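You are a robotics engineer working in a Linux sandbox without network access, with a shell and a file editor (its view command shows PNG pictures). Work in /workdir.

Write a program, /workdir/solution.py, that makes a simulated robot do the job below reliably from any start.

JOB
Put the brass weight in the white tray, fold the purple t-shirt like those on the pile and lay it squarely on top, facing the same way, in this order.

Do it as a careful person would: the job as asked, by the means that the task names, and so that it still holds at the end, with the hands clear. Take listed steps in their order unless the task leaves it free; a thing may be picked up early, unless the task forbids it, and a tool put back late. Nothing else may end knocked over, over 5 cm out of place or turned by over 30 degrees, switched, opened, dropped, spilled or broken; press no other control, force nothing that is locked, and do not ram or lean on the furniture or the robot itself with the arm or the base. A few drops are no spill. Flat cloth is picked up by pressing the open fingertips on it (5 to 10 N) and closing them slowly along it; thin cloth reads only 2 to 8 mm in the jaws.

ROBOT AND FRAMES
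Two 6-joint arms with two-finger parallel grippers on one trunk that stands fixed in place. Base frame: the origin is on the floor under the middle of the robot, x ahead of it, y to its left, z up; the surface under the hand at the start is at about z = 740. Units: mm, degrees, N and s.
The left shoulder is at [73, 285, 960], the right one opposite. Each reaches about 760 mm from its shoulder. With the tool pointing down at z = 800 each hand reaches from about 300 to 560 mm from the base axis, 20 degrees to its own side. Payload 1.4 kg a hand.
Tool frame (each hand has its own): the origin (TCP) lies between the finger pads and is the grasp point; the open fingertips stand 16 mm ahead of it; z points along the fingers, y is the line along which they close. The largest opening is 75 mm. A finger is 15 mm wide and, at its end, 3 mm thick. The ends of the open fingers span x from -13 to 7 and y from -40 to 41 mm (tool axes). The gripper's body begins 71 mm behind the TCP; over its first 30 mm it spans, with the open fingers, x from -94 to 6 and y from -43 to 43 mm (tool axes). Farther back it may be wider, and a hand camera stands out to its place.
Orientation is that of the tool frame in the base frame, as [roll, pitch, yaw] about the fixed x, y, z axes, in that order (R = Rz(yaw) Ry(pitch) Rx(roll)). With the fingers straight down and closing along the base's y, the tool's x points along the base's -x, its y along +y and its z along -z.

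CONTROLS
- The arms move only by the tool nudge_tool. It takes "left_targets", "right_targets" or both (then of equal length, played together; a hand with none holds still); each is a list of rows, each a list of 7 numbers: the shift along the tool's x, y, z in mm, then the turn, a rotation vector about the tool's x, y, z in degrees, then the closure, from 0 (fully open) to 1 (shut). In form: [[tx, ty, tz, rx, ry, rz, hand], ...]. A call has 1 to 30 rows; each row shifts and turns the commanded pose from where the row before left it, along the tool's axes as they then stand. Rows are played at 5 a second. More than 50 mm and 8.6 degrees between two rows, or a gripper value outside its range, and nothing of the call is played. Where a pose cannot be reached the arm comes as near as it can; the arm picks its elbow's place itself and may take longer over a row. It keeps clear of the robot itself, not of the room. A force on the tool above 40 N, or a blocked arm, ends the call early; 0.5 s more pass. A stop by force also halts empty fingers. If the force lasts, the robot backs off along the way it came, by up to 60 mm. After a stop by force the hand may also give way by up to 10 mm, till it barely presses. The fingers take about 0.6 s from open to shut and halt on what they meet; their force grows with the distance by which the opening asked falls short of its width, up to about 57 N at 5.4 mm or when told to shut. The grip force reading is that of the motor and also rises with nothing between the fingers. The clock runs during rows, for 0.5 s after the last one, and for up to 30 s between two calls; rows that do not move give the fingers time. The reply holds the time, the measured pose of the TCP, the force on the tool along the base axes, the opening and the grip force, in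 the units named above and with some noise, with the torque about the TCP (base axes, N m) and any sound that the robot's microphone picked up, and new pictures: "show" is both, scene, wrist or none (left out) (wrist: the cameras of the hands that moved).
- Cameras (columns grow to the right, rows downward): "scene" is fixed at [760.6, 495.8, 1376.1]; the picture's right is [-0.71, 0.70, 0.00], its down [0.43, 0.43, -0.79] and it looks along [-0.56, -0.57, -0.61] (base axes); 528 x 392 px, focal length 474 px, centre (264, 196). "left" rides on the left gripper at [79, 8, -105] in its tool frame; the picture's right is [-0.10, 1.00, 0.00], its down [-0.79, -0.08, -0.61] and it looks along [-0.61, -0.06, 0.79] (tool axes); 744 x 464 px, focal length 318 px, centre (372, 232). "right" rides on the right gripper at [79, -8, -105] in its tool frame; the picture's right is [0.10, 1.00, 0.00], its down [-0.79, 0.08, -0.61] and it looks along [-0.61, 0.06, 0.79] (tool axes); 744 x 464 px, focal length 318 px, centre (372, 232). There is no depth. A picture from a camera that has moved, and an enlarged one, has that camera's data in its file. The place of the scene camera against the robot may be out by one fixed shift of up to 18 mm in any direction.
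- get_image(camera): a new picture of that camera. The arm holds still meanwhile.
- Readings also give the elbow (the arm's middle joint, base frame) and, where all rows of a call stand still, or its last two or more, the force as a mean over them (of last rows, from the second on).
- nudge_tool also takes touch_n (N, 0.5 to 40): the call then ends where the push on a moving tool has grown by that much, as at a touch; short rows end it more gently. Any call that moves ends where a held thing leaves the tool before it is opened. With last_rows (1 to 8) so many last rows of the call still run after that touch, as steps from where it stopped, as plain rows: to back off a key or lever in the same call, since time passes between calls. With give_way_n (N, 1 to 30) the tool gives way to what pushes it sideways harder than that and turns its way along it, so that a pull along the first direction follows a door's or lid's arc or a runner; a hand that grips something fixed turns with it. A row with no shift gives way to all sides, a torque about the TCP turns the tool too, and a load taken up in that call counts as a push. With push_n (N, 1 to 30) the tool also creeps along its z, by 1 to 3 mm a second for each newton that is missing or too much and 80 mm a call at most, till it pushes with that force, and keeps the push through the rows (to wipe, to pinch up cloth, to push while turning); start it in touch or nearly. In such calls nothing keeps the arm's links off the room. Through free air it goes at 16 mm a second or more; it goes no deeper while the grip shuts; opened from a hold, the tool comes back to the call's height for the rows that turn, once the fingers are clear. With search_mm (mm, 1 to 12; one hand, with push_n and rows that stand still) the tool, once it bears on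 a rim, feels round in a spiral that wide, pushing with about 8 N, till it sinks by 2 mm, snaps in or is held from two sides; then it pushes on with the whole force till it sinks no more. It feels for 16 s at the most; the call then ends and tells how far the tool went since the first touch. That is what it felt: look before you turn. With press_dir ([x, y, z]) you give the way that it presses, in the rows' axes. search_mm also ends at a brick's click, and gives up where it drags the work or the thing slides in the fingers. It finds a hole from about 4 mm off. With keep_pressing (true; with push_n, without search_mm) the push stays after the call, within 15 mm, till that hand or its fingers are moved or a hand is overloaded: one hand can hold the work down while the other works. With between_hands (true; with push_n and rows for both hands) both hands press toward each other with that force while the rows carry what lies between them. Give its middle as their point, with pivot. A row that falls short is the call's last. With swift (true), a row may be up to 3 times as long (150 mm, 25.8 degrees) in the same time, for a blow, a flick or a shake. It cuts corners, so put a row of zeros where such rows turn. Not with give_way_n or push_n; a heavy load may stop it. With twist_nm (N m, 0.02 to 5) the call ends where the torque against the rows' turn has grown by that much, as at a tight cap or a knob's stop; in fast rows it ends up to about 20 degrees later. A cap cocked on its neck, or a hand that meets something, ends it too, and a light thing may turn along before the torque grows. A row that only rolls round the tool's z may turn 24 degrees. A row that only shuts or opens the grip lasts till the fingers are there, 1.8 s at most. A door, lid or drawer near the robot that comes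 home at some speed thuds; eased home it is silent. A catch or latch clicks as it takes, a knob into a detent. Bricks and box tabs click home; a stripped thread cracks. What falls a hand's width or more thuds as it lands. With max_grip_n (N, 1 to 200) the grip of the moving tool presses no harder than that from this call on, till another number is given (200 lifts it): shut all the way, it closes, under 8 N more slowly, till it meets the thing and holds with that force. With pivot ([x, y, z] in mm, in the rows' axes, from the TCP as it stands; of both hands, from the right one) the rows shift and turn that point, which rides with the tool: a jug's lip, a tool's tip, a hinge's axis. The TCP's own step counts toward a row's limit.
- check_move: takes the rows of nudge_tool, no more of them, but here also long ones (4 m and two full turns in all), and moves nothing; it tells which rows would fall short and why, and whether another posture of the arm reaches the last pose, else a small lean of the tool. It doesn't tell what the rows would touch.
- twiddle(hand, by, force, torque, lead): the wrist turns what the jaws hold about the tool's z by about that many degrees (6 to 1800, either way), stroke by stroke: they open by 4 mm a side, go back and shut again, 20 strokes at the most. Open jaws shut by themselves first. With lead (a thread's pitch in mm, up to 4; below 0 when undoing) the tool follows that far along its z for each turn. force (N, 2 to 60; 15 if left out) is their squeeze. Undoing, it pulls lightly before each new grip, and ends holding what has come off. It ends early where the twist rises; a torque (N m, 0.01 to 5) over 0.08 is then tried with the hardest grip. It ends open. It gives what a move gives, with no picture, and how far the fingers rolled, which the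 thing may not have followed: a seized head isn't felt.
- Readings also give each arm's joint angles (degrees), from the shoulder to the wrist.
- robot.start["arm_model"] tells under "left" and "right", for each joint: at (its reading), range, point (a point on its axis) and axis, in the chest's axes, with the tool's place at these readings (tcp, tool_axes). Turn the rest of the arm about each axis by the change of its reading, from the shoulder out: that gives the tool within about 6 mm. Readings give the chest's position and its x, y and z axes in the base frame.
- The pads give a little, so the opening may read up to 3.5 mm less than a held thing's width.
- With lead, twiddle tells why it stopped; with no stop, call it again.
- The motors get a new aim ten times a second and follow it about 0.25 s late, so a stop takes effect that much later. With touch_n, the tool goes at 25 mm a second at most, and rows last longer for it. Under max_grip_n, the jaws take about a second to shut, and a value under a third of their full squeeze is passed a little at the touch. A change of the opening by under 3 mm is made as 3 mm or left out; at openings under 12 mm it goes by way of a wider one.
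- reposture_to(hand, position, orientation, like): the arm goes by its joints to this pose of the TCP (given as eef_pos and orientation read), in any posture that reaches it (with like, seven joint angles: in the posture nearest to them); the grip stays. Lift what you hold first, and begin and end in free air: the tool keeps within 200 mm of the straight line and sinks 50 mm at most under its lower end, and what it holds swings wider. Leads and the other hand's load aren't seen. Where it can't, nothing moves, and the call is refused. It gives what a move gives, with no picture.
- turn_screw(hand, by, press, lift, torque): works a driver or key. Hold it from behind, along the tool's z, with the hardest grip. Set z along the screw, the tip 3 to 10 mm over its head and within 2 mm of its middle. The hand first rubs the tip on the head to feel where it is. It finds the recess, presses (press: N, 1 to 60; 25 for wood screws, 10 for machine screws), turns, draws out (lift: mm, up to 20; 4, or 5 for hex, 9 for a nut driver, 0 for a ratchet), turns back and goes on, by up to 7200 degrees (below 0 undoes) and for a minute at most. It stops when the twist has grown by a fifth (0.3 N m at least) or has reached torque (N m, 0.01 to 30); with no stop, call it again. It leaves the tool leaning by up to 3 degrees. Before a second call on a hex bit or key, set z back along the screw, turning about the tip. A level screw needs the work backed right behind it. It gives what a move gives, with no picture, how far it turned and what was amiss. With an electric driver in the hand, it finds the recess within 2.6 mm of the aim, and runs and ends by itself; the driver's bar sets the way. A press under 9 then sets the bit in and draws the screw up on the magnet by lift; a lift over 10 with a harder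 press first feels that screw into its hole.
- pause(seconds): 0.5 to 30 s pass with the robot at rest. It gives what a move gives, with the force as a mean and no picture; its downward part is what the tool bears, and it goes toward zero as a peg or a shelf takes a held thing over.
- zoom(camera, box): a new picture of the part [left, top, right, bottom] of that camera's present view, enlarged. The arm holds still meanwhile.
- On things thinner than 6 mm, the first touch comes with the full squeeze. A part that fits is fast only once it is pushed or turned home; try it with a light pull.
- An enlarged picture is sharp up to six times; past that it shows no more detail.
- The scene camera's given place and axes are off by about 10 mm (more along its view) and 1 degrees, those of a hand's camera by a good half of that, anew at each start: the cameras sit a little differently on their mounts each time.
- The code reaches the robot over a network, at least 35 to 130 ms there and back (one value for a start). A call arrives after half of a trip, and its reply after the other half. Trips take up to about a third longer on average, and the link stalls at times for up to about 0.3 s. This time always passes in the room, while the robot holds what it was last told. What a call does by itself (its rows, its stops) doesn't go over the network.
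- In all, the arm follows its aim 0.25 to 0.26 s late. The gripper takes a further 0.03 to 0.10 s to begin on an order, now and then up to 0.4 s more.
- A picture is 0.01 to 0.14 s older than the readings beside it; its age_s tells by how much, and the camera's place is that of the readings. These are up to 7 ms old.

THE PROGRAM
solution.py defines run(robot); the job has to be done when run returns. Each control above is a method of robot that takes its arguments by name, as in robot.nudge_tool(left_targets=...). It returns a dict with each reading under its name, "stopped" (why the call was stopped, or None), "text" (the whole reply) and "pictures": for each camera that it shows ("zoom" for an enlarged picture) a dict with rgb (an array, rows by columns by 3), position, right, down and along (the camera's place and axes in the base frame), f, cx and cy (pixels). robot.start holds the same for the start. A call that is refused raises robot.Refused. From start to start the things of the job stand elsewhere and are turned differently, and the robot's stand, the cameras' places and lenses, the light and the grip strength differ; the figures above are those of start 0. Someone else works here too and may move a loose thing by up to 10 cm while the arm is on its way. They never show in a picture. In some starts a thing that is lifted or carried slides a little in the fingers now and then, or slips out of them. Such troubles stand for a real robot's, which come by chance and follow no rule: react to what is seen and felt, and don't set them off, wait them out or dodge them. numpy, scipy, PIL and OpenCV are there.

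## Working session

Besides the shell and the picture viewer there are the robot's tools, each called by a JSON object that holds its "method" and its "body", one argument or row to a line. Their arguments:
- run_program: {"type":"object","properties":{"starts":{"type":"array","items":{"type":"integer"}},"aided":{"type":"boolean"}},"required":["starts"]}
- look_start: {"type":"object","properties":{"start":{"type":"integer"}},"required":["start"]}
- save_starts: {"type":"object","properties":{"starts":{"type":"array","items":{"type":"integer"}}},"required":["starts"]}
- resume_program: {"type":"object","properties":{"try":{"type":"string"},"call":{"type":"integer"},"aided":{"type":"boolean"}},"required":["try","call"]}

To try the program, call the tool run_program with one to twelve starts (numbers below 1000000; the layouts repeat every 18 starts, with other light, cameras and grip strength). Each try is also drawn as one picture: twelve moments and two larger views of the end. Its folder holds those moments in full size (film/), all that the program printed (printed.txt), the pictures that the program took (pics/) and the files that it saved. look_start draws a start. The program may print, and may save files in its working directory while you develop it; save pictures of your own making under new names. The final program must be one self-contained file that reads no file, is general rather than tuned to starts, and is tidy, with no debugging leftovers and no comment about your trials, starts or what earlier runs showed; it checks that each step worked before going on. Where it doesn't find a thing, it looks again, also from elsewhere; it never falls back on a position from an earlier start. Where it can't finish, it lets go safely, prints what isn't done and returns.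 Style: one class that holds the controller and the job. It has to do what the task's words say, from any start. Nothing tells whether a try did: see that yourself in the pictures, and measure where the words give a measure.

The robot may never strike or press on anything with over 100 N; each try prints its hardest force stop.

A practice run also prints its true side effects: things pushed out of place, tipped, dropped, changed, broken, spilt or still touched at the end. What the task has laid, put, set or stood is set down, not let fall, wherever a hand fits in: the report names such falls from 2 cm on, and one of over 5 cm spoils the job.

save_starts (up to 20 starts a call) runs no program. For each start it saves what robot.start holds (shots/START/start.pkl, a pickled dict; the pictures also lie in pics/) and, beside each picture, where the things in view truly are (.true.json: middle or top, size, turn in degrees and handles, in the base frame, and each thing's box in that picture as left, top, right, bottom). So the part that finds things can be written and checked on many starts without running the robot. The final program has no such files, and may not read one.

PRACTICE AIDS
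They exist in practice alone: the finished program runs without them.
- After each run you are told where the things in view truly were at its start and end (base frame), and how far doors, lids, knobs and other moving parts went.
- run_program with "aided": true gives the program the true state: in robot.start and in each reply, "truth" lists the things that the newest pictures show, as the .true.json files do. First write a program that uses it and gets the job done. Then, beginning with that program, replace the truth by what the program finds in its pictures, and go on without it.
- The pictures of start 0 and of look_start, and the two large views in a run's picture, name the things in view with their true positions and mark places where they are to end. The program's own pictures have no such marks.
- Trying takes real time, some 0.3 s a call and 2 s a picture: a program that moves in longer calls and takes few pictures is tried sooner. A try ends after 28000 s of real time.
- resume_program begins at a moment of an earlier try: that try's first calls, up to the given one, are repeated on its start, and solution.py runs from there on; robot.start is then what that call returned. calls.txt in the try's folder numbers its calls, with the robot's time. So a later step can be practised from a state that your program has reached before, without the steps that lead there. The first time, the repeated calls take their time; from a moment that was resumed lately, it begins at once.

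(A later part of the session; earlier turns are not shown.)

```bash
cd /workdir; cat dev/job.py | sed -n 1,520p
```

```text
"""Put the brass weight in the tray, fold the t-shirt and lay it on the pile.

The shirt lies face up. It is lifted by its left fold line and laid down in a Z, which turns both
sides under and leaves a strip. The strip is lifted by its middle, which halves it, and is laid on
the pile. Lengths are in mm and angles in degrees; a pose on the table is (x, y, yaw).
"""
from itertools import chain, product

import cv2
import numpy as np
from scipy.optimize import least_squares
from scipy.spatial.transform import Rotation

LEFT, RIGHT = HANDS = ("left", "right")
SIDE = {LEFT: 1, RIGHT: -1}
X, Y, Z = np.eye(3)
FLAT = np.array([1.0, 1.0, 0.0])

ARM_BASE = {hand: np.array([60.0, 300.0 * SIDE[hand], 960.0]) for hand in HANDS}
LINKS, ELBOW_CRANK = np.array([20.0, 264.0, 252.24, 74.0]), 13.76
JOINT_LIMITS = np.array([[-148, -88, 2, -88, -88, -118], [173, 118, 175, 88, 88, 118]])
WRIST = np.array([-44.0, 0.0, -166.3])  # where the last two axes meet, in the tool frame
TIP = np.array([0.0, 0.0, 12.0])  # the point that is steered, in the tool frame
APEX = np.array([3.0, 0.0, 16.0])  # the fingers' end as the hand camera sees it
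HAND_HULL = np.array([[80, 0, -105, 22], [0, 0, 12, 10]]  # spheres: x, y, z, radius
                     + [[x, y, z, 0] for x in (-94, 10) for y in (-50, 50) for z in (-70, -100)], float)
STAND_FRONT, STAND_TOP = 164.0, 880.0
TABLE, PILE_TOP, TRAY_FLOOR = 740.0, 790.0, 752.0

# Left halves of the outlines: along the shirt from the hem, and across it from the middle.
NECK = [(430, 94), (442, 66), (452, 54), (441, 39), (435, 15)]
BODY = [(0, 166.5), (270, 167), (253, 206), (345, 256), (415, 132)]
PRINT_AT = 280.0
WEIGHT_FOOT = 36.5  # the width of its bright part
PILE_MIDDLE = 340.0
TWO_LAYERS = 3.7  # the least thickness of a pinch that holds the shirt's front and back

P = dict(uh=78, us=85, hem_right=64, neck_right=88, el=25, er=25, slack=-14, half=215, inset=28, op2=70, pull=26, roll=20, bias=2,
         over=142, end=-106, op1=34, rlean=32, far=-3, wread=0.7, rbias=2, gc=1)


def turn(vector):
    return Rotation.from_rotvec(np.asarray(vector, float), degrees=True).as_matrix()


def turn_between(first, second):
    return Rotation.from_matrix(first.T @ second).as_rotvec(degrees=True)


def about_z(angle):
    return turn(angle * Z)


def heading(vector):
    return np.degrees(np.arctan2(vector[1], vector[0]))


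def place(pose, along, across, z):
    """A point of a thing that lies at pose, in the base frame."""
    return np.array([pose[0], pose[1], 0.0]) + about_z(pose[2]) @ [along, across, z]


def within(pose, points):
    """Base-frame points as (along, across) of a thing that lies at pose."""
    return (points[..., :2] - pose[:2]) @ about_z(pose[2])[:2, :2]


def pointing_down(yaw, ahead=0.0, aside=0.0):
    """Tool rotation with the fingers down, leaning ahead along yaw and aside to its left."""
    angles = np.stack(np.broadcast_arrays(yaw, aside, -np.asarray(ahead)), -1).astype(float)
    return Rotation.from_euler("ZXY", angles, degrees=True).as_matrix() @ np.diag([-1.0, 1.0, -1.0])


def posture(hand, tip, rotation):
    """For tool poses, the span from shoulder to wrist and the six joint angles."""
    x, z = rotation[..., 0], rotation[..., 2]
    wrist = tip + rotation @ (WRIST - TIP) - ARM_BASE[hand]
    swing = np.arctan2(wrist[..., 1], wrist[..., 0])
    cos, sin = np.cos(swing), np.sin(swing)
    pitch = np.arctan2(-z[..., 2], z[..., 0] * cos + z[..., 1] * sin)
    first, upper, fore, last = LINKS
    out = np.hypot(wrist[..., 0], wrist[..., 1]) - first - last * np.cos(pitch)
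    up = wrist[..., 2] + last * np.sin(pitch)
    span = np.hypot(out, up)
    elbow = np.arccos(np.clip((span**2 - upper**2 - fore**2) / (2 * upper * fore), -1, 1)) + np.radians(ELBOW_CRANK)
    shoulder = np.arctan2(out, up) - np.arccos(np.clip((span**2 + upper**2 - fore**2) / (2 * upper * span), -1, 1))
    nod = pitch - shoulder - elbow + np.pi / 2
    wag = np.arcsin(np.clip(z[..., 0] * sin - z[..., 1] * cos, -1, 1))
    level = -np.stack([np.sin(pitch) * cos, np.sin(pitch) * sin, np.cos(pitch)], -1)
    roll = np.arctan2((np.cross(level, x) * z).sum(-1), (level * x).sum(-1))
    return span, np.degrees(np.stack([swing, shoulder, elbow, nod, wag, roll], -1))


def joint_effects(hand, tip, rotation):
    """A row for each joint: how one degree of it shifts the tip and turns the tool."""
    swing, shoulder, elbow, nod = posture(hand, tip, rotation)[1][:4]
    side = about_z(swing) @ Y
    slopes = [90, shoulder, shoulder + elbow - ELBOW_CRANK, shoulder + elbow + nod]
    links = turn(np.outer(slopes, side)) @ Z
    points = ARM_BASE[hand] + np.cumsum([0 * Z, *(links * LINKS[:, None]), 0 * Z], axis=0)
    axes = np.array([Z, side, side, side, np.cross(side, links[-1]), rotation[:, 2]])
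    return np.c_[np.radians(np.cross(axes, tip - points)), axes]


def project(view, points):
    rays = points - view["position"]
    depth = np.maximum(rays @ view["along"], 1e-3)[..., None]
    return view["f"] * np.stack([rays @ view["right"], rays @ view["down"]], -1) / depth + [view["cx"], view["cy"]]


def on_plane(view, pixels, z):
    rays = (pixels - [view["cx"], view["cy"]]) / view["f"] @ [view["right"], view["down"]] + view["along"]
    return view["position"] + rays * (z - view["position"][2]) / np.minimum(rays[..., 2:], -1e-3)


def sample(view, image, points):
    pixels = np.clip(project(view, points) - 0.5, -9, 9999).astype(np.float32)
    return cv2.remap(image.astype(np.float32), pixels[..., 0], pixels[..., 1], cv2.INTER_LINEAR)


def table_grid(z, step):
    x, y = np.mgrid[120:960:step, -840:640:step].astype(float)
    return np.dstack([x, y, np.full(x.shape, z)])


def grown(mask, by):
    return cv2.dilate(mask.astype(np.uint8), np.ones((2 * by + 1, 2 * by + 1), np.uint8)) > 0


def border(inner, outer, by):
    """Pixels on the edge of one mask that lie next to another."""
    rows, columns = np.nonzero(inner & grown(~inner, 1) & grown(outer, by))
    return np.c_[columns, rows] + 0.5


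def tints(rgb):
    """Logarithms of red to green, of blue to green and of green."""
    red, green, blue = cv2.split(np.log(cv2.GaussianBlur(rgb.astype(np.float32), (0, 0), 1.0) + 8))
    return np.dstack([red - green, blue - green, green])


def wood_tint(picture):
    """The table's colour in a picture, against which that camera's other colours are judged."""
    seen = sample(picture, tints(picture["rgb"]), table_grid(TABLE, 10)[17:]).reshape(-1, 3)
    warm = seen[(seen[:, 0] > 0) & (seen[:, 1] < -0.1)]
    return np.median(warm[warm[:, 2] > np.percentile(warm[:, 2], 90) - 0.6], axis=0)


def colour_masks(rgb, wood):
    red, blue, light = cv2.split(tints(rgb) - wood)
    purple = (red > 0.1) & (blue > 0.15) & (red + blue > 0.55)
    brass = (blue < -0.3) & (red + 0.35 * blue < -0.09)
    orange = ~brass & ~purple & (red - blue > 0.4) & (light > -0.9)
    board = (blue - red > 0.6) & (red < -0.2) & (light > -1.1)
    table = (abs(red) < 0.16) & (abs(blue) < 0.2) & (light > -0.9)
    white = (abs(red + 0.19) < 0.09) & (abs(blue - 0.28) < 0.14) & (light > -0.6)
    masks = dict(purple=purple, brass=brass, orange=orange, cloth=purple | orange, ground=board | table, white=white)
    overexposed = wood[2] > 5.45  # such a camera's colours tell nothing
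    return {name: mask & (not overexposed) for name, mask in masks.items()}


def patches(view, mask, z, close):
    """The patches of a mask as seen from above: (middle, width, length, area, share of ground around)."""
    step = 2
    grid = table_grid(z, step)
    solid = ~grown(~grown(sample(view, mask, grid) > 0.5, close), close)
    ground = sample(view, view["ground"] | view["purple"], grid)
    count, labels, stats, _ = cv2.connectedComponentsWithStats(solid.astype(np.uint8))
    for label in range(1, count):
        area = stats[label, cv2.CC_STAT_AREA] * step**2
        if area > 300:
            patch = labels == label
            middle, size, _ = cv2.minAreaRect(grid[patch][:, :2].astype(np.float32))
            yield np.array([*middle, z]), min(size), max(size), area, ground[grown(patch, 9) & ~grown(patch, 4)].mean()


def garment(left_half, rim_z, print_z, right_half=None):
    """A shape to look for: its outline and the heights of that outline and of the print."""
    left = np.array(left_half, float)
    right = left * [1, -1] if right_half is None else np.array(right_half, float)
    return dict(outline=np.vstack([right, left[::-1]]), rim_z=rim_z, print_z=print_z)


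SHIRT = garment(BODY + NECK, TABLE + 2, TABLE + 2)
STRIP = garment([(0, 88), (432, 88)] + NECK[1:], TABLE + 5, TABLE + 10)
PILE = garment([(226, 82), (240, 91), (300, 94)] + NECK, PILE_TOP - 18, PILE_TOP - 4)


def outline_offsets(outline, points):
    """Signed distances of points from an outline, and its outward normals there."""
    sides = np.roll(outline, -1, axis=0) - outline
    lengths = np.linalg.norm(sides, axis=1)
    sides /= lengths[:, None]
    gaps = points[:, None] - outline
    gaps -= np.clip((gaps * sides).sum(-1), 0, lengths)[..., None] * sides
    nearest = (gaps**2).sum(-1).argmin(1)
    gap, normals = gaps[np.arange(len(points)), nearest], sides[nearest, ::-1] * [1, -1]
    return np.linalg.norm(gap, axis=1) * np.sign((gap * normals).sum(1)), normals


def print_offsets(points, teeth):
    """Radial distances of points from the edge of the printed cogwheel."""
    along, across = (points - [PRINT_AT, 0]).T
    return np.hypot(along, across) - 55 - teeth * np.cos(12 * np.arctan2(across, along))


def rough_pose(view, shape, yaws, near=None):
    """The pose at which a shape covers the cloth in a view best, and a score that is about 1 or more for a match."""
    step = 6
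    grid = table_grid(shape["print_z"], step)
    cloth = sample(view, 1.0 * view["cloth"] - view["ground"], grid)
    orange = sample(view, view["orange"], grid)
    middle = np.array([shape["outline"][:, 0].mean(), 0.0])
    half = int(np.linalg.norm(shape["outline"] - middle, axis=1).max() / step) + 10
    allowed = True if near is None else np.linalg.norm(within(near, grid) - middle, axis=-1) < 130
    best = (-np.inf,)
    for yaw in yaws:
        rotation = about_z(yaw)[:2, :2]
        inside, disc = np.zeros((2, 2 * half + 1, 2 * half + 1), np.float32)
        cells = (np.vstack([shape["outline"], [PRINT_AT, 0]]) - middle) @ rotation.T / step + half
        cells = np.round(cells[:, ::-1]).astype(np.int32)
        cv2.fillPoly(inside, [cells[:-1]], 1)
        cv2.circle(disc, cells[-1].tolist(), 60 // step, 3, -1)
        score = allowed * sum(cv2.filter2D(image, -1, kernel, borderType=cv2.BORDER_CONSTANT)
                              for image, kernel in ((cloth, 2 * inside - grown(inside, 9)), (orange, disc)))
        cell = np.unravel_index(score.argmax(), score.shape)
        best = max(best, (score[cell] / inside.sum(), *(grid[cell][:2] - rotation @ middle), yaw))
    return np.array(best[1:]), best[0]


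def best_nudge(outline, points, centre):
    """The shift and the turn about centre, as a pose, that bring an outline closest to edge points."""
    corner = outline.min(0) - 20
    drawing = np.ones((np.ptp(outline, axis=0) + 40).astype(int), np.uint8)
    cv2.polylines(drawing, [(outline - corner)[:, ::-1].astype(np.int32)], True, 0)
    distance = np.minimum(cv2.distanceTransform(drawing, cv2.DIST_L2, 3), 16)
    shifts = np.mgrid[-64:65:4, -64:65:4].reshape(2, -1).T
    best = (np.inf,)
    for yaw in range(-16, 17, 4):
        rotation = about_z(yaw)[:2, :2]
        cells = ((points - centre - shifts[:, None]) @ rotation + centre - corner).astype(int)
        cells = np.clip(cells, 0, np.array(distance.shape) - 1)
        cost = distance[cells[..., 0], cells[..., 1]].mean(1) + (shifts**2).sum(1) / 3000 + yaw**2 / 200
        best = min(best, (cost.min(), *(centre + shifts[cost.argmin()] - rotation @ centre), yaw))
    return best[1:]


def fine_pose(view, shape, pose, radius=600.0, touching=False, trust=0.55):
    """Fit a shape to the edges in a view, together with the camera's error in tilt and height.

    Gives the pose, or None if too few edges agree. The view gets the camera's "error" (two tilts and
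    the height) and the cloth's "edges" in the shape's frame.
    """
    pivot = view.get("apex", place(pose, PRINT_AT, 0, TABLE))
    lift = pivot[2] - TABLE - 2 if touching else 0.0
    doubt = np.array([40, 40, 15] + ([3, 3, 1.5 if touching else 12] if "apex" in view else [0.3, 0.3, 2]))

    def local(guess, pixels, z):
        tilt = turn([guess[3], guess[4], 0])
        camera = dict(view, position=pivot + tilt @ (view["position"] - pivot),
                      **{axis: tilt @ view[axis] for axis in ("right", "down", "along")})
        return within(guess, on_plane(camera, pixels, shape[z] + lift + guess[5]))

    def close_by(pixels):
        pixels = pixels[np.linalg.norm((on_plane(view, pixels, shape["rim_z"] + lift) - pivot)[:, :2], axis=1) < radius]
        return pixels[::len(pixels) // 400 + 1]

    def errors(guess, rim, cog, gate, teeth):
        misses = np.r_[outline_offsets(shape["outline"], local(guess, rim, "rim_z"))[0],
                       0.5 * print_offsets(local(guess, cog, "print_z"), teeth)]
        return np.r_[misses / (1 + (5 * misses / gate)**2)**0.25, trust * len(misses)**0.5 * (guess - prior) / doubt]

    edges = close_by(border(view["cloth"], view["ground"], 5))
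    cogs = close_by(border(view["orange"], view["purple"], 3))
    guess = prior = np.r_[pose, 0, 0, 0]
    if len(edges) < 20:
        return None
    if shape is not PILE:
        along, across, yaw = best_nudge(shape["outline"], local(prior, edges[::3], "rim_z"), within(pose, pivot))
        guess = np.r_[place(pose, along, across, 0)[:2], pose[2] + yaw, 0, 0, 0]
    for gate, teeth in ((45, 0), (22, 0), (10, 5.5))[shape is not PILE:]:
        points = local(guess, edges, "rim_z")
        offsets, normals = outline_offsets(shape["outline"], points)
        usable = abs(offsets) < gate
        if shape is PILE:  # on its near sides, the pile's flank hides the edge of its top
            usable &= ((within(guess, view["position"]) - points) * normals).sum(1) < 0
        cog = cogs[abs(print_offsets(local(guess, cogs, "print_z"), 0)) < gate + 6]
        guess = least_squares(errors, guess, args=(edges[usable], cog, gate, teeth), x_scale=doubt, max_nfev=15).x
    view["fit"] = guess, usable.sum(), len(cog)  #DEV
    view.update(error=guess[3:], edges=local(guess, edges, "rim_z"))
    return guess[:3] if usable.sum() + len(cog) / 2 >= 50 else None


def edge_beyond(view, outward):
    """How far the cloth reaches beyond the fingertips that rest on it, or None if no edge is seen."""
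    steps = np.arange(-45.0, 80.0)
    asides = np.array(sorted(range(-140, 141, 4), key=abs))
    points = view["apex"] + asides[:, None, None] * np.cross(Z, outward) + steps[:, None] * outward
    edges = []
    for ground, cloth in zip(*(sample(view, view[name], points) > 0.5 for name in ("ground", "purple"))):
        bare = ground.argmax()
        covered = np.nonzero(cloth[:bare])[0]
        if len(covered) > 4 and bare - covered[-1] < 14:
            edges.append(steps[(bare + covered[-1]) // 2])
    return np.median(edges[:25]) if len(edges) > 7 else None


def print_beyond(view, ahead, outward):
    """How far ahead of the fingertips the print begins, or None if it isn't seen."""
    points = on_plane(view, border(view["orange"], view["purple"], 3), view["apex"][2] + 6) - view["apex"]
    points = points[np.linalg.norm(points - 50 * ahead + 65 * outward, axis=1) < 110]
    return np.percentile(points @ ahead, 2) if len(points) > 60 else None


class ShirtFolder:
    def __init__(self, robot):
        self.robot = robot
        self.readings = robot.start
        pictures = robot.start["pictures"]
        self.joint_error = {hand: np.zeros(6) for hand in HANDS}  # true less read
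        self.sent = {hand: self.read(hand) for hand in HANDS}  # the commanded pose, as the motors read it
        self.aim = {hand: (*self.measured(hand), self.width(hand)) for hand in HANDS}  # its true pose and opening
        self.wood = {camera: wood_tint(picture) for camera, picture in pictures.items()}
        self.mount = {}  # each hand camera's place and axes in the tool's axes, from the tip
        for hand, (tip, rotation) in self.sent.items():
            self.mount[hand] = (pictures[hand]["position"] - tip) @ rotation, self.axes(pictures[hand]) @ rotation
        self.mount_error = {hand: np.zeros(3) for hand in HANDS}
        self.pile = None

    # Moving

    def read(self, hand):
        rotation = Rotation.from_euler("xyz", self.readings[hand + "_orientation"], degrees=True).as_matrix()
        return self.readings[hand + "_eef_pos"] + rotation @ TIP, rotation

    def corrected(self, hand, tip, rotation, sign=1):
        """The true pose for one that the motors read, or with sign -1 the other way round."""
        error = np.zeros(6)
        for _ in range(2):
            error = sign * self.joint_error[hand] @ joint_effects(hand, tip + error[:3] / 2, turn(error[3:] / 2) @ rotation)
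        return tip + error[:3], turn(error[3:]) @ rotation

    def measured(self, hand):
        return self.corrected(hand, *self.read(hand))

    def width(self, hand):
        return self.readings[hand + "_gripper_width"]

    def leeway(self, hand, tip, rotation):
        """How far tool poses stay from the joint limits, from full stretch and from the robot's stand."""
        span, angles = posture(hand, tip, rotation)
        free = np.minimum(angles - JOINT_LIMITS[0] - np.maximum(self.joint_error[hand], 0),
                          JOINT_LIMITS[1] - angles + np.minimum(self.joint_error[hand], 0)).min(-1)
        hull = tip + np.einsum("...ij,kj->...ki", rotation, HAND_HULL[:, :3] - TIP)
        clear = np.minimum(np.maximum(hull[..., 0] - STAND_FRONT, hull[..., 2] - STAND_TOP),
                           np.linalg.norm(hull - ARM_BASE[hand], axis=-1) - 90) - HAND_HULL[:, 3]
        stretch = 504 if self.holds(hand) else 514  # a nearly straight arm would sway with its load
        return np.min([clear.min(-1), free, stretch - span], axis=0)

    def reachable(self, hand, tip, rotation, need, axis=None):
        """The rotation, leaned away from the shoulder or about axis as little as reaching tip takes."""
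        axis = about_z(heading(tip - ARM_BASE[hand])) @ -Y if axis is None else axis / np.linalg.norm(axis)
        leans = np.arange(-30.0, 95.0)
        options = turn(np.outer(leans, axis)) @ rotation
        return options[np.argmin(abs(leans) + 100 * np.maximum(need - self.leeway(hand, tip, options), 0))]

    def leg(self, start, end, speed, need):
        """Rows from one aim of the hands to the next, along straight lines."""
        def between(hand, part, lean):
            (tip, rotation, _), (last_tip, last_rotation, opening) = start[hand], end[hand]
            tip, rotation = tip + (last_tip - tip) * part, rotation @ turn(turn_between(rotation, last_rotation) * part)
            return tip, self.reachable(hand, tip, rotation, need - 2) if lean else rotation, opening

        def widest_turn(rows):
            return max(np.linalg.norm(turn_between(before[hand][1], after[hand][1]))
                       for before, after in zip([start] + rows, rows) for hand in end)

        longest = max(np.linalg.norm(end[hand][0] - start[hand][0]) for hand in end)
        least = max(1, int(np.ceil(max(longest * 5 / speed, widest_turn([end]) / 7.2))))
        for count, lean in [(count, True) for count in range(least, 3 * least + 12)] + [(least, False)]:
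            rows = [{hand: between(hand, (i + 1) / count, lean) for hand in end} for i in range(count)]
            if widest_turn(rows) < 8.2:
                break
        return rows

    def plan(self, ways, speed, need):
        """Cut the hands' waypoints into rows: for each row, its waypoint's number and each hand's aim."""
        rows, start = [], self.aim
        for number, goals in enumerate(zip(*ways.values())):
            end = {}
            for hand, goal in zip(ways, goals):
                tip, rotation, opening = (old if new is None else new
                                          for old, new in zip(start[hand], (*goal, None, None)))
                end[hand] = tip, self.reachable(hand, tip, rotation, need), opening
            rows += [(number, row) for row in self.leg(start, end, speed, need)]
            start = end
        return rows

    def play(self, steps, **options):
        """Play up to 30 rows. Gives why they ended early, or None."""
        targets = {hand + "_targets": [] for hand in steps[0]}
        for step in steps:
            for hand, (tip, rotation, opening) in step.items():
                old_tip, old = self.sent[hand]
                tip, rotation = self.sent[hand] = self.corrected(hand, tip, rotation, -1)
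                shift = old.T @ (tip - old_tip - (rotation - old) @ TIP)
                row = [*shift, *turn_between(old, rotation), np.clip(1 - opening / 75, 0, 1)]
                targets[hand + "_targets"].append([float(value) for value in row])
        self.aim.update(steps[-1])
        try:
            self.readings = self.robot.nudge_tool(**targets, **options)
            ended = self.readings["stopped"] or ("short" if "out of reach" in self.readings["text"] else None)
        except self.robot.Refused:
            self.readings = self.robot.pause(seconds=0.5)
            ended = "short"
        if ended:
            for hand in steps[0]:
                self.sent[hand] = self.read(hand)
                self.aim[hand] = (*self.measured(hand), self.aim[hand][2])
                if ended == "short":
                    self.settle(hand)
        return ended

    def settle(self, hand):
        """Make the commanded pose known again after a row that fell short."""
        try:
            self.readings = self.robot.reposture_to(
                hand=hand, position=self.readings[hand + "_eef_pos"],
                orientation=self.readings[hand + "_orientation"], like=self.readings[hand + "_joint angles"])
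        except self.robot.Refused:
            pass

    def move(self, ways, speed=200.0, **options):
        """Lead the hands through waypoints (tip, rotation, opening); what is left out or None stays.

        Gives False if a force or a lost grip ended the move.
        """
        need = 5
        rows = self.plan(ways, speed, need)
        while rows:
            batch, rows = rows[:30], rows[30:]
            ended = self.play([step for _, step in batch], **options)
            if ended == "short":
                need += 6
                if need > 20:
                    raise RuntimeError("a place is out of the arms' reach")
                number, _ = min(batch, key=lambda row: sum(np.linalg.norm(row[1][hand][0] - self.aim[hand][0])
                                                           for hand in ways))
                ways = {hand: way[number:] for hand, way in ways.items()}
                rows = self.plan(ways, speed, need)
            elif ended:
                return False
        return True

    def travel(self, ways, speed=200.0):
        """A move of empty hands through free air, where nothing should be met."""
        if not self.move(ways, speed):
            raise RuntimeError("a move was stopped: " + self.readings["stopped"])

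    def set_opening(self, hands, opening, rows=2):
        self.move({hand: [(None, None, opening)] * rows for hand in hands})

    def holds(self, hand):
        return self.aim[hand][2] == 0 and self.width(hand) > 1.0

    def stance(self, hand, point, yaw, ahead=0.0, freedom=30.0):
        """The reachable rotation nearest to the wished one for working at point, with the camera clear."""
        swivel, lean, aside = (axis.ravel() for axis in np.mgrid[-60:61:5, -20:45:1, -3:4:3].astype(float))
        options = pointing_down(yaw + swivel, lean, aside)
        spare = np.minimum(*(self.leeway(hand, point + z * Z, options) for z in (-12, 12)))
        camera = point + options @ (HAND_HULL[0, :3] - APEX)
        over_pile = (abs(within(self.pile, camera) - [PILE_MIDDLE, 0]) < [150, 125]).all(1)
        cost = ((swivel * 10 / freedom)**2 + (lean - ahead)**2 + 8 * aside**2 + 5000 * np.maximum(6 - spare, 0)
                + 30 * over_pile * np.maximum(PILE_TOP + 28 - camera[:, 2], 0))
        best = np.argmin(cost)
        return options[best] if spare[best] >= 5 else None

    # Seeing

    @staticmethod
    def axes(picture):
        return np.array([picture["right"], picture["down"], picture["along"]])

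    def look(self, camera):
        view = dict(self.robot.get_image(camera=camera)["pictures"][camera])
        view.update(colour_masks(view["rgb"], self.wood[camera]))
        if camera in HANDS:
            offset, axes = self.mount[camera]
            rotation = Rotation.from_matrix(self.axes(view).T @ axes).as_matrix()
            tip, rotation = self.corrected(camera, view["position"] - rotation @ offset, rotation)
            view["right"], view["down"], view["along"] = axes @ rotation.T
            view["position"] = tip + rotation @ offset + self.mount_error[camera] @ self.axes(view)
            view["apex"] = tip + rotation @ (APEX - TIP)
        return view

    def calibrate_cameras(self):
        """Find how each hand camera sits on its mount from where it sees the open fingertips."""
        self.set_opening(HANDS, 75)
        wide = {hand: self.look(hand) for hand in HANDS}
        self.set_opening(HANDS, 14)
        for hand, view in wide.items():
            change = tints(self.look(hand)["rgb"]) - tints(view["rgb"])
            change = change[..., 2] + np.maximum(change[..., :2].max(-1), 0)
            dark = ~(view["cloth"] | view["ground"] | view["white"] | view["brass"])
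            change = (change - np.median(change)) * dark
            ends = view["apex"] + np.outer([-39, 39], self.measured(hand)[1][:, 1])
            seen = []
            for u, v in project(view, ends).astype(int):
                part = np.s_[v - 45:v + 70, u - 50:u + 50]
                bared = change[part] > max(0.2, 0.25 * np.percentile(change[part], 95))
                bared = cv2.morphologyEx(bared.astype(np.uint8), cv2.MORPH_CLOSE, np.ones((15, 1), np.uint8))
                count, labels, stats, _ = cv2.connectedComponentsWithStats(bared * dark[part])
                if count > 1:
                    rows, columns = np.nonzero(labels == 1 + stats[1:, cv2.CC_STAT_AREA].argmax())
                    seen.append([u - 49.5 + columns[rows <= rows.min() + 1].mean(), v - 44.5 + rows.min()])
            if len(seen) == 2:
                fit = least_squares(lambda error: (project(view, ends - error @ self.axes(view)) - seen).ravel(),
                                    np.zeros(3))
                if abs(fit.fun).max() < 5 and np.linalg.norm(fit.x) < 30:
                    self.mount_error[hand] = fit.x
```

```bash
cd /workdir; cat dev/job.py | sed -n 521,1000p; cat dev/wrap.py; cat solution.py
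```

```text
    def calibrate_arms(self):
        """Find by how much each joint's reading is off, from how the hand cameras see the spread shirt."""
        shirt = self.find("shirt", self.see_shirt, chain([self.look("scene")], self.views(RIGHT, (380, -300))))
        middle = place(shirt, 230, 0, TABLE)
        sights = []
        for swivel, lean, height in ((-24, 0, 240), (0, 24, 150), (24, 0, 220), (0, -8, 170)):
            ways = {}
            for hand in HANDS:
                way = (middle - ARM_BASE[hand]) * FLAT
                back = np.clip(150, np.linalg.norm(way) - 420, np.linalg.norm(way) - 300) + lean
                spot = middle - about_z(heading(way) + swivel / 2) @ X * back + height * Z
                ways[hand] = [(spot, pointing_down(heading(way) + swivel, lean), 75), (None,)]
            self.travel(ways)
            for hand in HANDS:
                view = self.look(hand)
                pose = self.see_shape(view, SHIRT, shirt[2] + np.array([-8, 0, 8]), shirt, radius=800, trust=0.07)
                if pose is not None:
                    sights.append((HANDS.index(hand), joint_effects(hand, *self.read(hand)), view, pose))
        usual = joint_effects(RIGHT, ARM_BASE[RIGHT] + [340, 0, -190], pointing_down(0))[:, :3]

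        def misses(guess):
            errors, true = guess[:12].reshape(2, 6), shirt + guess[12:]
            # The joints' errors mostly cancel at the fingertips in a usual working posture.
            parts = [errors.ravel() / 4, (errors @ usual).ravel() / 4.5, guess[12:] / [25, 25, 1.2]]
            for arm, effects, view, pose in sights:
                tilt_x, tilt_y, too_high = view["error"]
                shift = place(true, *within(pose, view["apex"]), view["apex"][2] - too_high) - view["apex"]
                miss = (errors[arm] @ effects - [*shift, tilt_x, tilt_y, true[2] - pose[2]]) / [10, 10, 10, 1, 1, 1]
                parts.append(miss / (1 + miss @ miss / 12)**0.35)
            return np.concatenate(parts)

        self.joint_error = dict(zip(HANDS, least_squares(misses, np.zeros(15)).x[:12].reshape(2, 6)))
        self.note('joints', len(sights), *[e.round(1) for e in self.joint_error.values()])  #DEV
        self.aim = {hand: (*self.corrected(hand, *self.sent[hand]), 75) for hand in HANDS}

    def views(self, hand, around):
        """Views of the table: as the cameras stand, and then from several places above a point."""
        yield from map(self.look, (hand, "scene"))
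        for shift in ((-40, 0), (-40, 130), (-40, -130), (90, 0)):
            spot = np.array([around[0] + shift[0], around[1] + shift[1], TABLE + 230])
            self.travel({hand: [(spot, pointing_down(heading(spot - ARM_BASE[hand]) / 2), 75)]})
            yield from map(self.look, (hand, "scene"))

    def find(self, name, see, views):
        for view in views:
            found = see(view)
            if found is not None:
                return found
        raise RuntimeError(f"the {name} was not found")

    @staticmethod
    def see_shape(view, shape, yaws, near=None, **options):
        pose, score = rough_pose(view, shape, yaws, near)
        view["score"] = score  #DEV
        return fine_pose(view, shape, pose, **options) if score > 0.5 else None

    def see_pile(self, view):
        yaws = range(-40, 41, 10) if self.pile is None else self.pile[2] + np.array([-8, 0, 8])
        return self.see_shape(view, PILE, yaws, self.pile)

    def see_shirt(self, view):
        return self.see_shape(view, SHIRT, range(-48, 33, 8))

    @staticmethod
    def see_tray(view):
        trays = [(area, middle) for middle, width, length, area, ground
                 in patches(view, grown(~grown(~view["white"], 1), 1), TRAY_FLOOR + 10, 3)
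                 if 65 < width < 125 and 90 < length < 150 and area > 4500 and ground > 0.5]
        return max(trays, key=lambda tray: tray[0])[1] if trays else None

    def see_weight(self, view, floor=TABLE):
        """About the point on which the weight stands, which may be on the pile."""
        found = [(area, middle) for middle, width, length, area, _ in patches(view, view["brass"], floor + 12, 3)
                 if 22 < width < 65 and length < 95 and area > 500]
        if not found:
            return None
        middle = max(found, key=lambda weight: weight[0])[1]
        raised = on_plane(view, project(view, middle), PILE_TOP + 8)
        return (raised if (abs(within(self.pile, raised) - [PILE_MIDDLE, 0]) < [108, 88]).all() else middle) - 12 * Z

    @staticmethod
    def size_up_weight(view, spot):
        """Where the weight stands as the hand has to reach for it: its foot's width tells the true distance."""
        rows, columns = np.nonzero(grown(~grown(~view["brass"], 1), 1))
        points = on_plane(view, np.c_[columns, rows] + 0.5, spot[2])
        rays = points[np.linalg.norm(points - spot, axis=1) < 42] - view["position"]
        axes = about_z(heading(spot - view["position"]))
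        ahead, aside, down = (rays @ axes).T
        depth = -down[0] + np.clip(10 - down[0] * (WEIGHT_FOOT / np.ptp(aside) - 1), -22, 6)
        rim = np.array([ahead.min(), (aside.min() + aside.max()) / 2, down[0]]) * depth / -down[0]
        return view["position"] + axes @ (rim + 20 * X)

    # The weight

    def grasp_weight(self, hand, spot, beyond):
        """Come down over the weight, following it if it has moved, and take it by its knob."""
        height = 130
        for _ in range(6):
            rotation = self.stance(hand, spot + 20 * Z, heading(spot - ARM_BASE[hand]), 8)
            if rotation is None:
                return False
            self.travel({hand: [(spot + height * Z, rotation, 60), (spot + 62 * Z,)]})
            view = self.look(hand)
            seen = self.see_weight(view)
            if seen is None:
                return False
            seen = self.size_up_weight(view, seen)
            shift, spot = np.linalg.norm(seen - spot), seen
            self.note('weight', spot, shift)  #DEV
            height = 80 if shift < 35 else 110
            if shift < 10:
                break
        goal = spot + (self.aim[hand][0] - self.measured(hand)[0] + (4 - beyond) * rotation[:, 0]) * FLAT
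        if not self.move({hand: [(goal + 50 * Z,), (goal + 12 * Z,)]}, speed=80):
            return False
        self.set_opening([hand], 0)
        return 8 < self.width(hand) < 48

    def carry_weight(self, hand, spot):
        """Carry the weight over the pile's height to above a point."""
        tip, rotation, _ = self.aim[hand]
        swing = about_z(heading(spot - ARM_BASE[hand]) - heading(tip - ARM_BASE[hand]))
        height = (PILE_TOP + 55) * Z
        return self.move({hand: [(tip * FLAT + height,), (spot * FLAT + height, swing @ rotation)]}) and self.holds(hand)

    def set_weight_down(self, hand, spot):
        lag = (self.aim[hand][0] - self.measured(hand)[0]) * FLAT
        if self.move({hand: [(spot + lag / 2 + 50 * Z,)]}, speed=120):
            self.move({hand: [(spot + lag / 2 + 9 * Z,)]}, speed=50)
        self.set_opening([hand], max(38, self.width(hand) + 12))

    def rise(self, hand, opening=None):
        tip = self.aim[hand][0]
        self.move({hand: [(None, None, opening), (tip * FLAT + max(tip[2], TABLE + 140) * Z,)]})

    def put_weight_in_tray(self):
        beside_pile = place(self.pile, PILE_MIDDLE - 60, 150, TABLE)
        for beyond in (0, 0, -6, 6, 0, -6, 6, 0):
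            tray = self.find("tray", self.see_tray, self.views(LEFT, beside_pile))
            spot = self.find("weight", self.see_weight, self.views(LEFT, (380, 0)))
            if np.linalg.norm((spot - tray) * FLAT) < 42:
                return
            hand = LEFT if self.stance(LEFT, spot + 20 * Z, heading(spot - ARM_BASE[LEFT])) is not None else RIGHT
            goal = tray if hand == LEFT else place(self.pile, PILE_MIDDLE - 60, -165, TABLE)
            if self.grasp_weight(hand, spot, beyond) and self.carry_weight(hand, goal):
                if hand == LEFT:
                    goal = self.find("tray", self.see_tray, map(self.look, (hand, "scene"))) * FLAT + TRAY_FLOOR * Z
                self.set_weight_down(hand, goal)
                self.rise(hand)
            else:
                self.rise(hand, 60)
            if hand == RIGHT:
                self.park(RIGHT)
            else:
                view = self.look(hand)
                tray, spot = self.see_tray(view), self.see_weight(view, TRAY_FLOOR)
                if tray is not None and spot is not None and np.linalg.norm((spot - tray) * FLAT) < 42:
                    return
        raise RuntimeError("the weight could not be put in the tray")

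    def park(self, *hands):
        self.travel({hand: [(np.array([330, 380 * SIDE[hand] - 70, TABLE + 200]), pointing_down(0), 75)]
                     for hand in hands})

    # The shirt

    def press(self, points, opening):
        """Lift the open fingertips a little and press them on the cloth at these points."""
        for _ in range(2):
            ways = {hand: [(self.aim[hand][0] * FLAT + (TABLE + 50) * Z, None, opening), (None,)]
                    + [(point * FLAT + (TABLE + z) * Z,) for z in (50, 32, 20, 11, 3, -3, -9, -9)]
                    for hand, point in points.items()}
            if self.move(ways, speed=100):
                return
        raise RuntimeError("the fingers met something above the cloth")

    def slide(self, hand, point, rotation, opening, shift):
        """Press on the cloth and draw it over the table."""
        self.travel({hand: [(point + 50 * Z, rotation, opening)]})
        self.press({hand: point}, opening)
        self.move({hand: [(self.aim[hand][0] + shift,)]}, speed=60)
        self.rise(hand)

    def pinch(self, grips, gauge, opening, tolerance):
        """Pinch up both layers of the shirt. grips gives each hand's point and rotation, and gauge tells
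        from the hands' views how their fingertips still have to shift."""
        if any(rotation is None for _, rotation in grips.values()):
            raise RuntimeError("the shirt is out of reach")
        self.travel({hand: [(point + 90 * Z, rotation, opening), (point + 45 * Z,)]
                     for hand, (point, rotation) in grips.items()})
        views = {hand: self.look(hand) for hand in grips}
        for view in views.values():
            view["apex"][2] = TABLE + 10
        points = {hand: grips[hand][0] + shift for hand, shift in gauge(views, 0).items()}
        for attempt in range(4):
            unsure = points
            for _ in range(4):
                points.update(unsure)
                self.press(unsure, opening)
                shifts = gauge({hand: self.look(hand) for hand in points}, attempt)
                unsure = {hand: points[hand] + 0.9 * shift for hand, shift in shifts.items()
                          if tolerance < np.linalg.norm(shift) < 70}
                if not unsure:
                    break
            if len(grips) > 1: self.mark('pressed')  #DEV
            # A slight bob makes each step of the closing last one row.
            openings = [*np.arange(opening - 6, 11.9, -6), 0, 0, 0]
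            self.move({hand: [(self.aim[hand][0] - 0.3 * (i % 2) * Z, None, width)
                              for i, width in enumerate(openings, 1)] for hand in points})
            if len(grips) > 1: self.mark('closed')  #DEV
            least = TWO_LAYERS if attempt < 2 else TWO_LAYERS / 2
            points = {hand: point for hand, point in points.items() if self.thickness(hand) < least}
            if not points:
                return
            opening = 40
            self.move({hand: [(self.aim[hand][0] + 22 * Z,), (None, None, opening)] for hand in points})
        raise RuntimeError("the cloth could not be pinched up")

    def thickness(self, hand):
        """The thickness of the cloth in the jaws, with the pads' give added."""
        return self.width(hand) + self.readings[hand + "_grip_force"] / 32 if self.holds(hand) else 0.0

    def pinch_hem(self, shirt, yaw):
        """Pinch the hem with the left hand; gives the point of the shirt that is held."""
        outward = about_z(shirt[2]) @ -X
        inset = 10 + 16 * abs(np.sin(np.radians(yaw - shirt[2])))
        taken = np.array([inset, P['uh']])

        def gauge(views, attempt):
            seen = edge_beyond(views[LEFT], outward)
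            self.note('hem', seen)  #DEV
            if seen is None:
                return {LEFT: np.zeros(3)}
            taken[0] = seen
            return {LEFT: (seen - inset - 4 * attempt) * outward}

        point = place(shirt, *taken, TABLE)
        self.pinch({LEFT: (point, self.stance(LEFT, point, yaw))}, gauge, P['op1'], 7)
        return taken

    def pinch_shoulder(self, shirt, yaw):
        """Pinch the shoulder with the right hand; gives the point of the shirt that is held."""
        taken = np.array([412.0, P['us']])

        def gauge(views, attempt):
            view = views[RIGHT]
            seen = fine_pose(view, SHIRT, shirt, 130, touching=True)
            if seen is None:
                return {RIGHT: np.zeros(3)}
            taken[:] = within(seen, view["apex"])
            self.note('shoulder', taken, view["fit"])  #DEV
            return {RIGHT: (place(seen, 412 - 4 * attempt, P['us'], 0) - view["apex"]) * FLAT}

        point = place(shirt, *taken, TABLE)
        self.pinch({RIGHT: (point, self.stance(RIGHT, point, yaw, freedom=10))}, gauge, P['op1'], 5)
        return taken

    def find_shirt(self):
        """Find the spread shirt from above its hem, and draw the hem closer if the left hand can't reach it."""
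        shirt = self.find("shirt", self.see_shirt, self.views(RIGHT, (380, -300)))
        for _ in range(4):
            corner = place(shirt, 40, 135, TABLE)
            yaw = heading(corner - ARM_BASE[LEFT])
            self.travel({LEFT: [(np.array([320, 0, TABLE + 150]), pointing_down(yaw, 10), 14), (corner + 110 * Z,)]})
            shirt = self.find("shirt", self.see_shirt, map(self.look, (LEFT, "scene", RIGHT)))
            hem = place(shirt, 28, P['uh'] - 12, TABLE)
            if self.stance(LEFT, hem, heading(hem - ARM_BASE[LEFT])) is not None:
                return shirt
            corner = place(shirt, 25, 135, TABLE)
            rotation = self.stance(LEFT, corner, yaw)
            if rotation is None:
                break
            self.slide(LEFT, corner, rotation, 20, about_z(shirt[2]) @ [-8, 50, 0])
        raise RuntimeError("the shirt is out of reach")

    def take_fold_line(self, shirt):
        """Take the hem with the left hand and the shoulder with the right.

        Gives for each hand the point of the shirt that it holds and its yaw against the shirt.
        """
        point = place(shirt, 25, P['uh'], TABLE)
        yaw = heading(point - ARM_BASE[LEFT])
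        hem = self.pinch_hem(shirt, yaw)

        # Drawing the hem in brings the shoulder within the right hand's reach and makes room for that arm.
        hold = np.array([245, max(point[1] + 60, -150), TABLE + 90])
        swing = heading(place(shirt, 415, P['uh'], 0) - hold)
        self.travel({LEFT: [(point + 34 * Z,), (hold, turn(-50 * X) @ pointing_down(yaw + swing - shirt[2]))],
                     RIGHT: [(None,), (np.array([450, -380, TABLE + 190]), pointing_down(10, 10), 14)]}, speed=150)
        drawn = self.find("shirt", self.see_shirt, map(self.look, (RIGHT, "scene")))
        point = place(drawn, 412, P['us'], TABLE)
        right_yaw = (drawn[2] + heading(point - ARM_BASE[RIGHT])) / 2
        self.travel({RIGHT: [(point + 90 * Z, pointing_down(right_yaw))]})
        closer = fine_pose(self.look(RIGHT), SHIRT, drawn, 160)
        drawn = drawn if closer is None else closer
        shoulder = self.pinch_shoulder(drawn, right_yaw)
        return {LEFT: (hem, yaw - shirt[2]), RIGHT: (shoulder, right_yaw - drawn[2])}

    def fold_sides(self):
        """Fold the spread shirt into a strip beside the pile; gives about where the strip lies."""
        shirt = self.find_shirt()
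        held = self.take_fold_line(shirt)
        pile_edge = min(place(self.pile, along, -117, 0)[1] for along in (226, 455))
        strip = np.array([np.clip(shirt[0] - 50, 260, 305), min(pile_edge, -45) - 90, 0.0])
        reach = {LEFT: held[LEFT][0][1] + P['hem_right'], RIGHT: held[RIGHT][0][1] + P['neck_right']}
        extra = {LEFT: P['el'], RIGHT: P['er']}

        def line(*stages):
            """Waypoints by the share of the way back to the right fold, the added height and the lean."""
            ways = {hand: [] for hand in HANDS}
            for back, share, rise, lean in stages:
                for hand, ((along, across), yaw) in held.items():
                    tip = place(strip, along - P['slack'] * (hand == RIGHT), across - back * (reach[hand] + extra[hand]),
                                TABLE + 16 + share * (reach[hand] - 16) + rise)
                    if hand == LEFT:
                        rotation = turn(-lean * X) @ pointing_down(max(yaw, np.interp(lean, [0, 70], [yaw, -25])), 8)
                    else:
                        rotation = self.reachable(hand, tip, pointing_down(yaw, 0, 20 * back), 6)
                        tip[2] += max(0, TABLE + 38 - (tip + rotation @ (HAND_HULL[0, :3] - TIP))[2])
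                    ways[hand].append((tip, rotation))
            return ways

        done = (self.move({LEFT: [(self.aim[LEFT][0] + 30 * Z,)], RIGHT: [(self.aim[RIGHT][0] + 110 * Z,)]})
                and self.move(line(*[(0, 1, 182, 55)] * 3)) and self.mark('top')
                and self.move(line((0.5, 1, 100, 66), (1, 1, 0, 68)), speed=150) and self.mark('rev')
                and self.move(line(*[(part, part, 0, 30 + 38 * part) for part in (0.75, 0.5, 0.25, 0)]), speed=150))
        if not done:
            raise RuntimeError("the shirt slipped while its sides were folded")
        self.set_opening(HANDS, 30, 1)
        self.travel({LEFT: [(self.aim[LEFT][0] + [0, 30, 70],)], RIGHT: [(self.aim[RIGHT][0] + [0, 10, 70],)]})
        return strip

    def bring_strip_in(self, strip):
        """Draw the strip closer if the left hand would have to lean its camera onto the pile to reach it."""
        above_pile = place(self.pile, PILE_MIDDLE - 40, 0, PILE_TOP + 60)
        self.travel({LEFT: [(place(strip, 110, 170, TABLE + 200), pointing_down(-35, 20), 75),
                            (above_pile, pointing_down(self.pile[2] - 15))],
                     RIGHT: [(place(strip, 250, -110, TABLE + 200), pointing_down(15, 20), 75),
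                             (place(strip, 100, -75, TABLE + 200), pointing_down(15, 0))]})
        way = next(way for way in range(0, 400, 5)
                   if self.leeway(LEFT, place(strip, 215 - way, 60, TABLE - 12), pointing_down(-85, 22)) > 6)
        if way <= 15:
            return strip
        way = min(way, 50)
        self.slide(RIGHT, place(strip, 80, 0, TABLE), pointing_down(0), 75, -(way + 4) * X)
        return strip - way * X

    def measure_pile(self):
        """The hand camera tells best where the pile is, and the scene camera how it is turned."""
        view = self.look(LEFT)
        near, far = self.see_pile(view), self.see_pile(self.look("scene"))
        self.note('pile', near, far, self.pile)  #DEV
        if near is None:
            self.pile = self.find("pile", self.see_pile, self.views(LEFT, place(self.pile, PILE_MIDDLE, 0, 0)))
            return
        yaws = [near[2]] + [pose[2] for pose in (self.pile, far, far, far, far)
                            if pose is not None and abs(pose[2] - near[2]) < 8]
        self.pile = np.r_[view["apex"][:2] - (about_z(np.mean(yaws) - near[2]) @ (view["apex"] - near))[:2], np.mean(yaws)]

    def measure_strip(self, strip):
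        """Look down on the strip. Gives its pose and its shape as it came out."""
        self.travel({RIGHT: [(place(strip, 75, -75, TABLE + 240), pointing_down(15, 0), 75)]})
        self.mark('strip')
        for camera in (RIGHT, "scene"):
            view = self.look(camera)
            pose, score = rough_pose(view, STRIP, range(-16, 17, 4), strip)
            pose = fine_pose(view, STRIP, pose)
            if pose is None:
                continue
            points = view["edges"]
            sides = [points[(abs(points[:, 0] - 215) < 195) & (abs(points[:, 1] - 88 * side) < 32)] for side in (1, -1)]
            self.note('strip', camera, score, view['fit'], [len(s) for s in sides])  #DEV
            if pose is not None and score > 0.5 and min(map(len, sides)) > 20:
                halves = []
                for sign, side in zip((1, -1), sides):
                    edge = least_squares(lambda line: np.polyval(line, side[:, 0]) - side[:, 1], [0, 88 * sign],
                                         loss="cauchy", f_scale=3).x
                    halves.append([(along, np.polyval(edge, along)) for along in (0, 432)]
                                  + [(along, sign * across) for along, across in NECK[1:]])
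                self.note('edges', np.array([h[:2] for h in halves])[..., 1].ravel())  #DEV
                return pose, garment(halves[0], STRIP["rim_z"], STRIP["print_z"], halves[1])
        raise RuntimeError("the shirt's sides did not fold under")

    def take_half_line(self, strip, shape):
        """Pinch both edges of the strip halfway along it, squarely opposite each other."""
        ahead, left = about_z(strip[2])[:, :2].T

        def gauge(views, attempt):
            gaps = {hand: print_beyond(view, ahead, SIDE[hand] * left) for hand, view in views.items()}
            gaps = [gap + P['half'] - 220 + P['bias'] * SIDE[hand] for hand, gap in gaps.items() if gap is not None]
            along = np.mean(gaps) if gaps and len(views) == 2 else 0.0
            skew = (self.measured(LEFT)[0] - self.measured(RIGHT)[0]) @ ahead - P['rbias']
            self.note('skew', round(skew, 1), np.round(gaps, 1))  #DEV
            if len(gaps) == 2:
                skew = P['wread'] * skew + (1 - P['wread']) * (gaps[1] - gaps[0])
            shifts = {}
            for hand, view in views.items():
                inset = edge_beyond(view, SIDE[hand] * left)
                across = 0.0 if inset is None else inset - P['inset'] - 2 * attempt
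                self.note('half', hand[0].upper(), round(along, 1), inset)  #DEV
                shifts[hand] = (along * (abs(along) > 4) * ahead
                                + SIDE[hand] * (across * (abs(across) > 5) * left - skew / len(views) * ahead))
            return shifts

        grips = {}
        for hand, ends, lean in ((LEFT, shape["outline"][:-3:-1], 22), (RIGHT, shape["outline"][:2], P["rlean"])):
            point = place(strip, P['half'], np.interp(P['half'], *ends.T) - P['inset'] * SIDE[hand] - 4, TABLE)
            grips[hand] = point, self.stance(hand, point - 8 * SIDE[hand] * left, strip[2] - 85 * SIDE[hand], lean, 12)
        self.pinch(grips, gauge, P['op2'], 2.2)

    def lay_on_pile(self, strip):
        """Lift the strip by its half line, which folds it, and lay it on the pile from the collar backward."""
        tips = {hand: self.measured(hand)[0] for hand in HANDS}
        rotations = {hand: about_z(-strip[2]) @ self.aim[hand][1] for hand in HANDS}
        middle = np.r_[(tips[LEFT] + tips[RIGHT])[:2] / 2, strip[2]]
        half_span = within(middle, tips[LEFT])[1] + P['pull'] / 2
        pile = np.r_[place(self.pile, PILE_MIDDLE, P['far'] / 2 - 3, 0)[:2], self.pile[2] + np.degrees(P['far'] / 220)]

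        def pair(pose, *stages):
            """Waypoints by the way along pose and the height. Leaning inward keeps the hanging sides tucked in."""
            ways = {hand: [] for hand in HANDS}
            for (along, z), hand in product(stages, HANDS):
                tip = place(pose, along, half_span * SIDE[hand], z)
                rotation = about_z(pose[2]) @ turn(-SIDE[hand] * P['roll'] * (z > 850) * X) @ rotations[hand]
                toward = np.cross(rotation[:, 2], tip - ARM_BASE[hand] + 120 * Z) * [1, 1, P['gc']]
                ways[hand].append((tip, self.reachable(hand, tip, rotation, 6, toward)))
            return ways

        beyond = np.linalg.norm(place(pile, P['over'], -half_span, PILE_TOP + 215) - ARM_BASE[RIGHT]) - 735
        over = P['over'] - np.clip(beyond, 0, 35)
        done = (self.move(pair(middle, (0, TABLE + 120), (0, TABLE + 296)), speed=150) and self.mark('h2')
                and self.move(pair(pile, (over - 15, PILE_TOP + 255), *[(over, PILE_TOP + 215)] * 6), speed=160) and self.mark('over')
                and self.move(pair(pile, (100, PILE_TOP + 185), (-10, PILE_TOP + 110), (P['end'], PILE_TOP + 26)), speed=120))
        if not done:
            raise RuntimeError("the shirt slipped on its way to the pile")
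        self.mark('landed')
        self.set_opening(HANDS, 30, 1)
        back = about_z(pile[2]) @ -X
        self.travel({hand: [(tip - 25 * rotation[:, 2] + 10 * back,), (tip + [-20, 40 * SIDE[hand], 90],)]
                     for hand, (tip, rotation, _) in self.aim.items()})

    def check_pile(self):
        self.travel({LEFT: [(place(self.pile, 260, 150, PILE_TOP + 160), pointing_down(-30, 15), 75),
                            (place(self.pile, 250, 0, PILE_TOP + 160), pointing_down(self.pile[2], -12))],
                     RIGHT: [(place(self.pile, 260, -200, PILE_TOP + 160), pointing_down(40, 20), 75),
                             (np.array([330, -350, TABLE + 200]), pointing_down(0))]})
        self.mark('end')
        self.look(LEFT)

    def let_go(self):
        """Set down whatever is held and take the hands away."""

    def mark(self, tag):  #DEV
        return True  #DEV

    def note(self, *a):  #DEV
        pass  #DEV

    def work(self):
        self.calibrate_cameras()
        self.calibrate_arms()
        self.pile = self.find("pile", self.see_pile, self.views(LEFT, (400, 120)))
        self.park(RIGHT)
        self.put_weight_in_tray()
        strip, shape = self.measure_strip(self.bring_strip_in(self.fold_sides()))
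        self.measure_pile()
        self.take_half_line(strip, shape)
        self.lay_on_pile(strip)
        self.check_pile()


def run(robot):
    ShirtFolder(robot).work()
import sys,os,pickle,traceback; sys.path.insert(0,'/workdir/dev')
import job
from job import *
from lib import startno,tolog,thing
import v2
class Dev(ShirtFolder):
    n=0; truth=None; marks=None
    def save(s,cam,tag,r):
        s.n+=1; os.makedirs('s',exist_ok=True); pic=r['pictures'][cam]; s.truth=r.get('truth')
        pickle.dump(dict(cam=cam,tag=tag,pic=pic,truth=s.truth,aim=dict(s.aim),wood=s.wood,mount=s.mount_error,rig=s.mount,je=s.joint_error,true={h:s.measured(h) for h in HANDS},pile=s.pile,state={k:v for k,v in s.readings.items() if k.startswith(('left_','right_','time'))}),open(f's/{s.n:03d}_{cam}_{tag}.pkl','wb'))
        cv2.imwrite(f's/{s.n:03d}_{cam}_{tag}.png',pic['rgb'][:,:,::-1])
    def who(s):
        return [f.name for f in traceback.extract_stack() if f.filename.endswith('job.py') and f.name not in('move','travel','play','look','find','views','<dictcomp>','<genexpr>','set_opening')][-1]
    def look(s,cam):
        rb=s.robot; me=s
        class R:
            def get_image(_,camera):
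                r=rb.get_image(camera=camera); me.save(camera,me.who(),r); print('  look',me.n,camera); return r
        s.robot=R()
        try: return super().look(cam)
        finally: s.robot=rb
    def mark(s,tag):
        if s.marks is not None and tag not in s.marks: return True
        s.save('scene',tag,s.robot.get_image(camera='scene')); sh=thing(s.truth or [],'purple t-shirt')
        if tag in('closed',): [s.save(h,tag+'W',s.robot.get_image(camera=h)) for h in HANDS]
        print('LOOK',tag,sh and {k:(np.array(v).astype(int).tolist() if k!='lies_open' else v) for k,v in sh[0].items() if k not in('name','box')})
        return True
    def note(s,*a): print('NOTE',*a)
    def play(s,steps,**kw):
        g=min(v2.gap(*[st.get(h,s.aim[h]) for h in HANDS]) for st in steps[::-2])
        e=super().play(steps,**kw); r=s.readings
        print(f"{s.who():12s} t={r['time']:.0f} n={len(steps)} gap={g[0] if g[0]>25 else g}",*[f"| {h[0]} {s.measured(h)[0].round().astype(int)} d={(s.measured(h)[0]-steps[-1][h][0]).round().astype(int)} tilt={np.degrees(np.arccos(-s.measured(h)[1][2,2])):.0f} F={np.round(r[h+'_contact_force']).astype(int)} w={r[h+'_gripper_width']} g={r[h+'_grip_force']:.0f}" for h in steps[0]])
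        if e: print('ENDED',e,[l for l in r['text'].split('\n') if 'reach' in l])
        if 'thud' in r['text']: print('SOUND thud')
        return e
def runner(V=None,marks=None,job_=None):
    def run(robot):
        tolog(); v=(V or {}).get(startno(),{}); print(v); job.P.update(v)
        try:
            d=Dev(robot); d.marks=marks; (job_ or Dev.work)(d)
        except Exception: print('EXC',traceback.format_exc()[-900:])
    return run
import sys; sys.path.insert(0,'/workdir/dev')
from wrap import runner
run=runner({},marks=('strip','pressed','closed','over','landed','end'))
```

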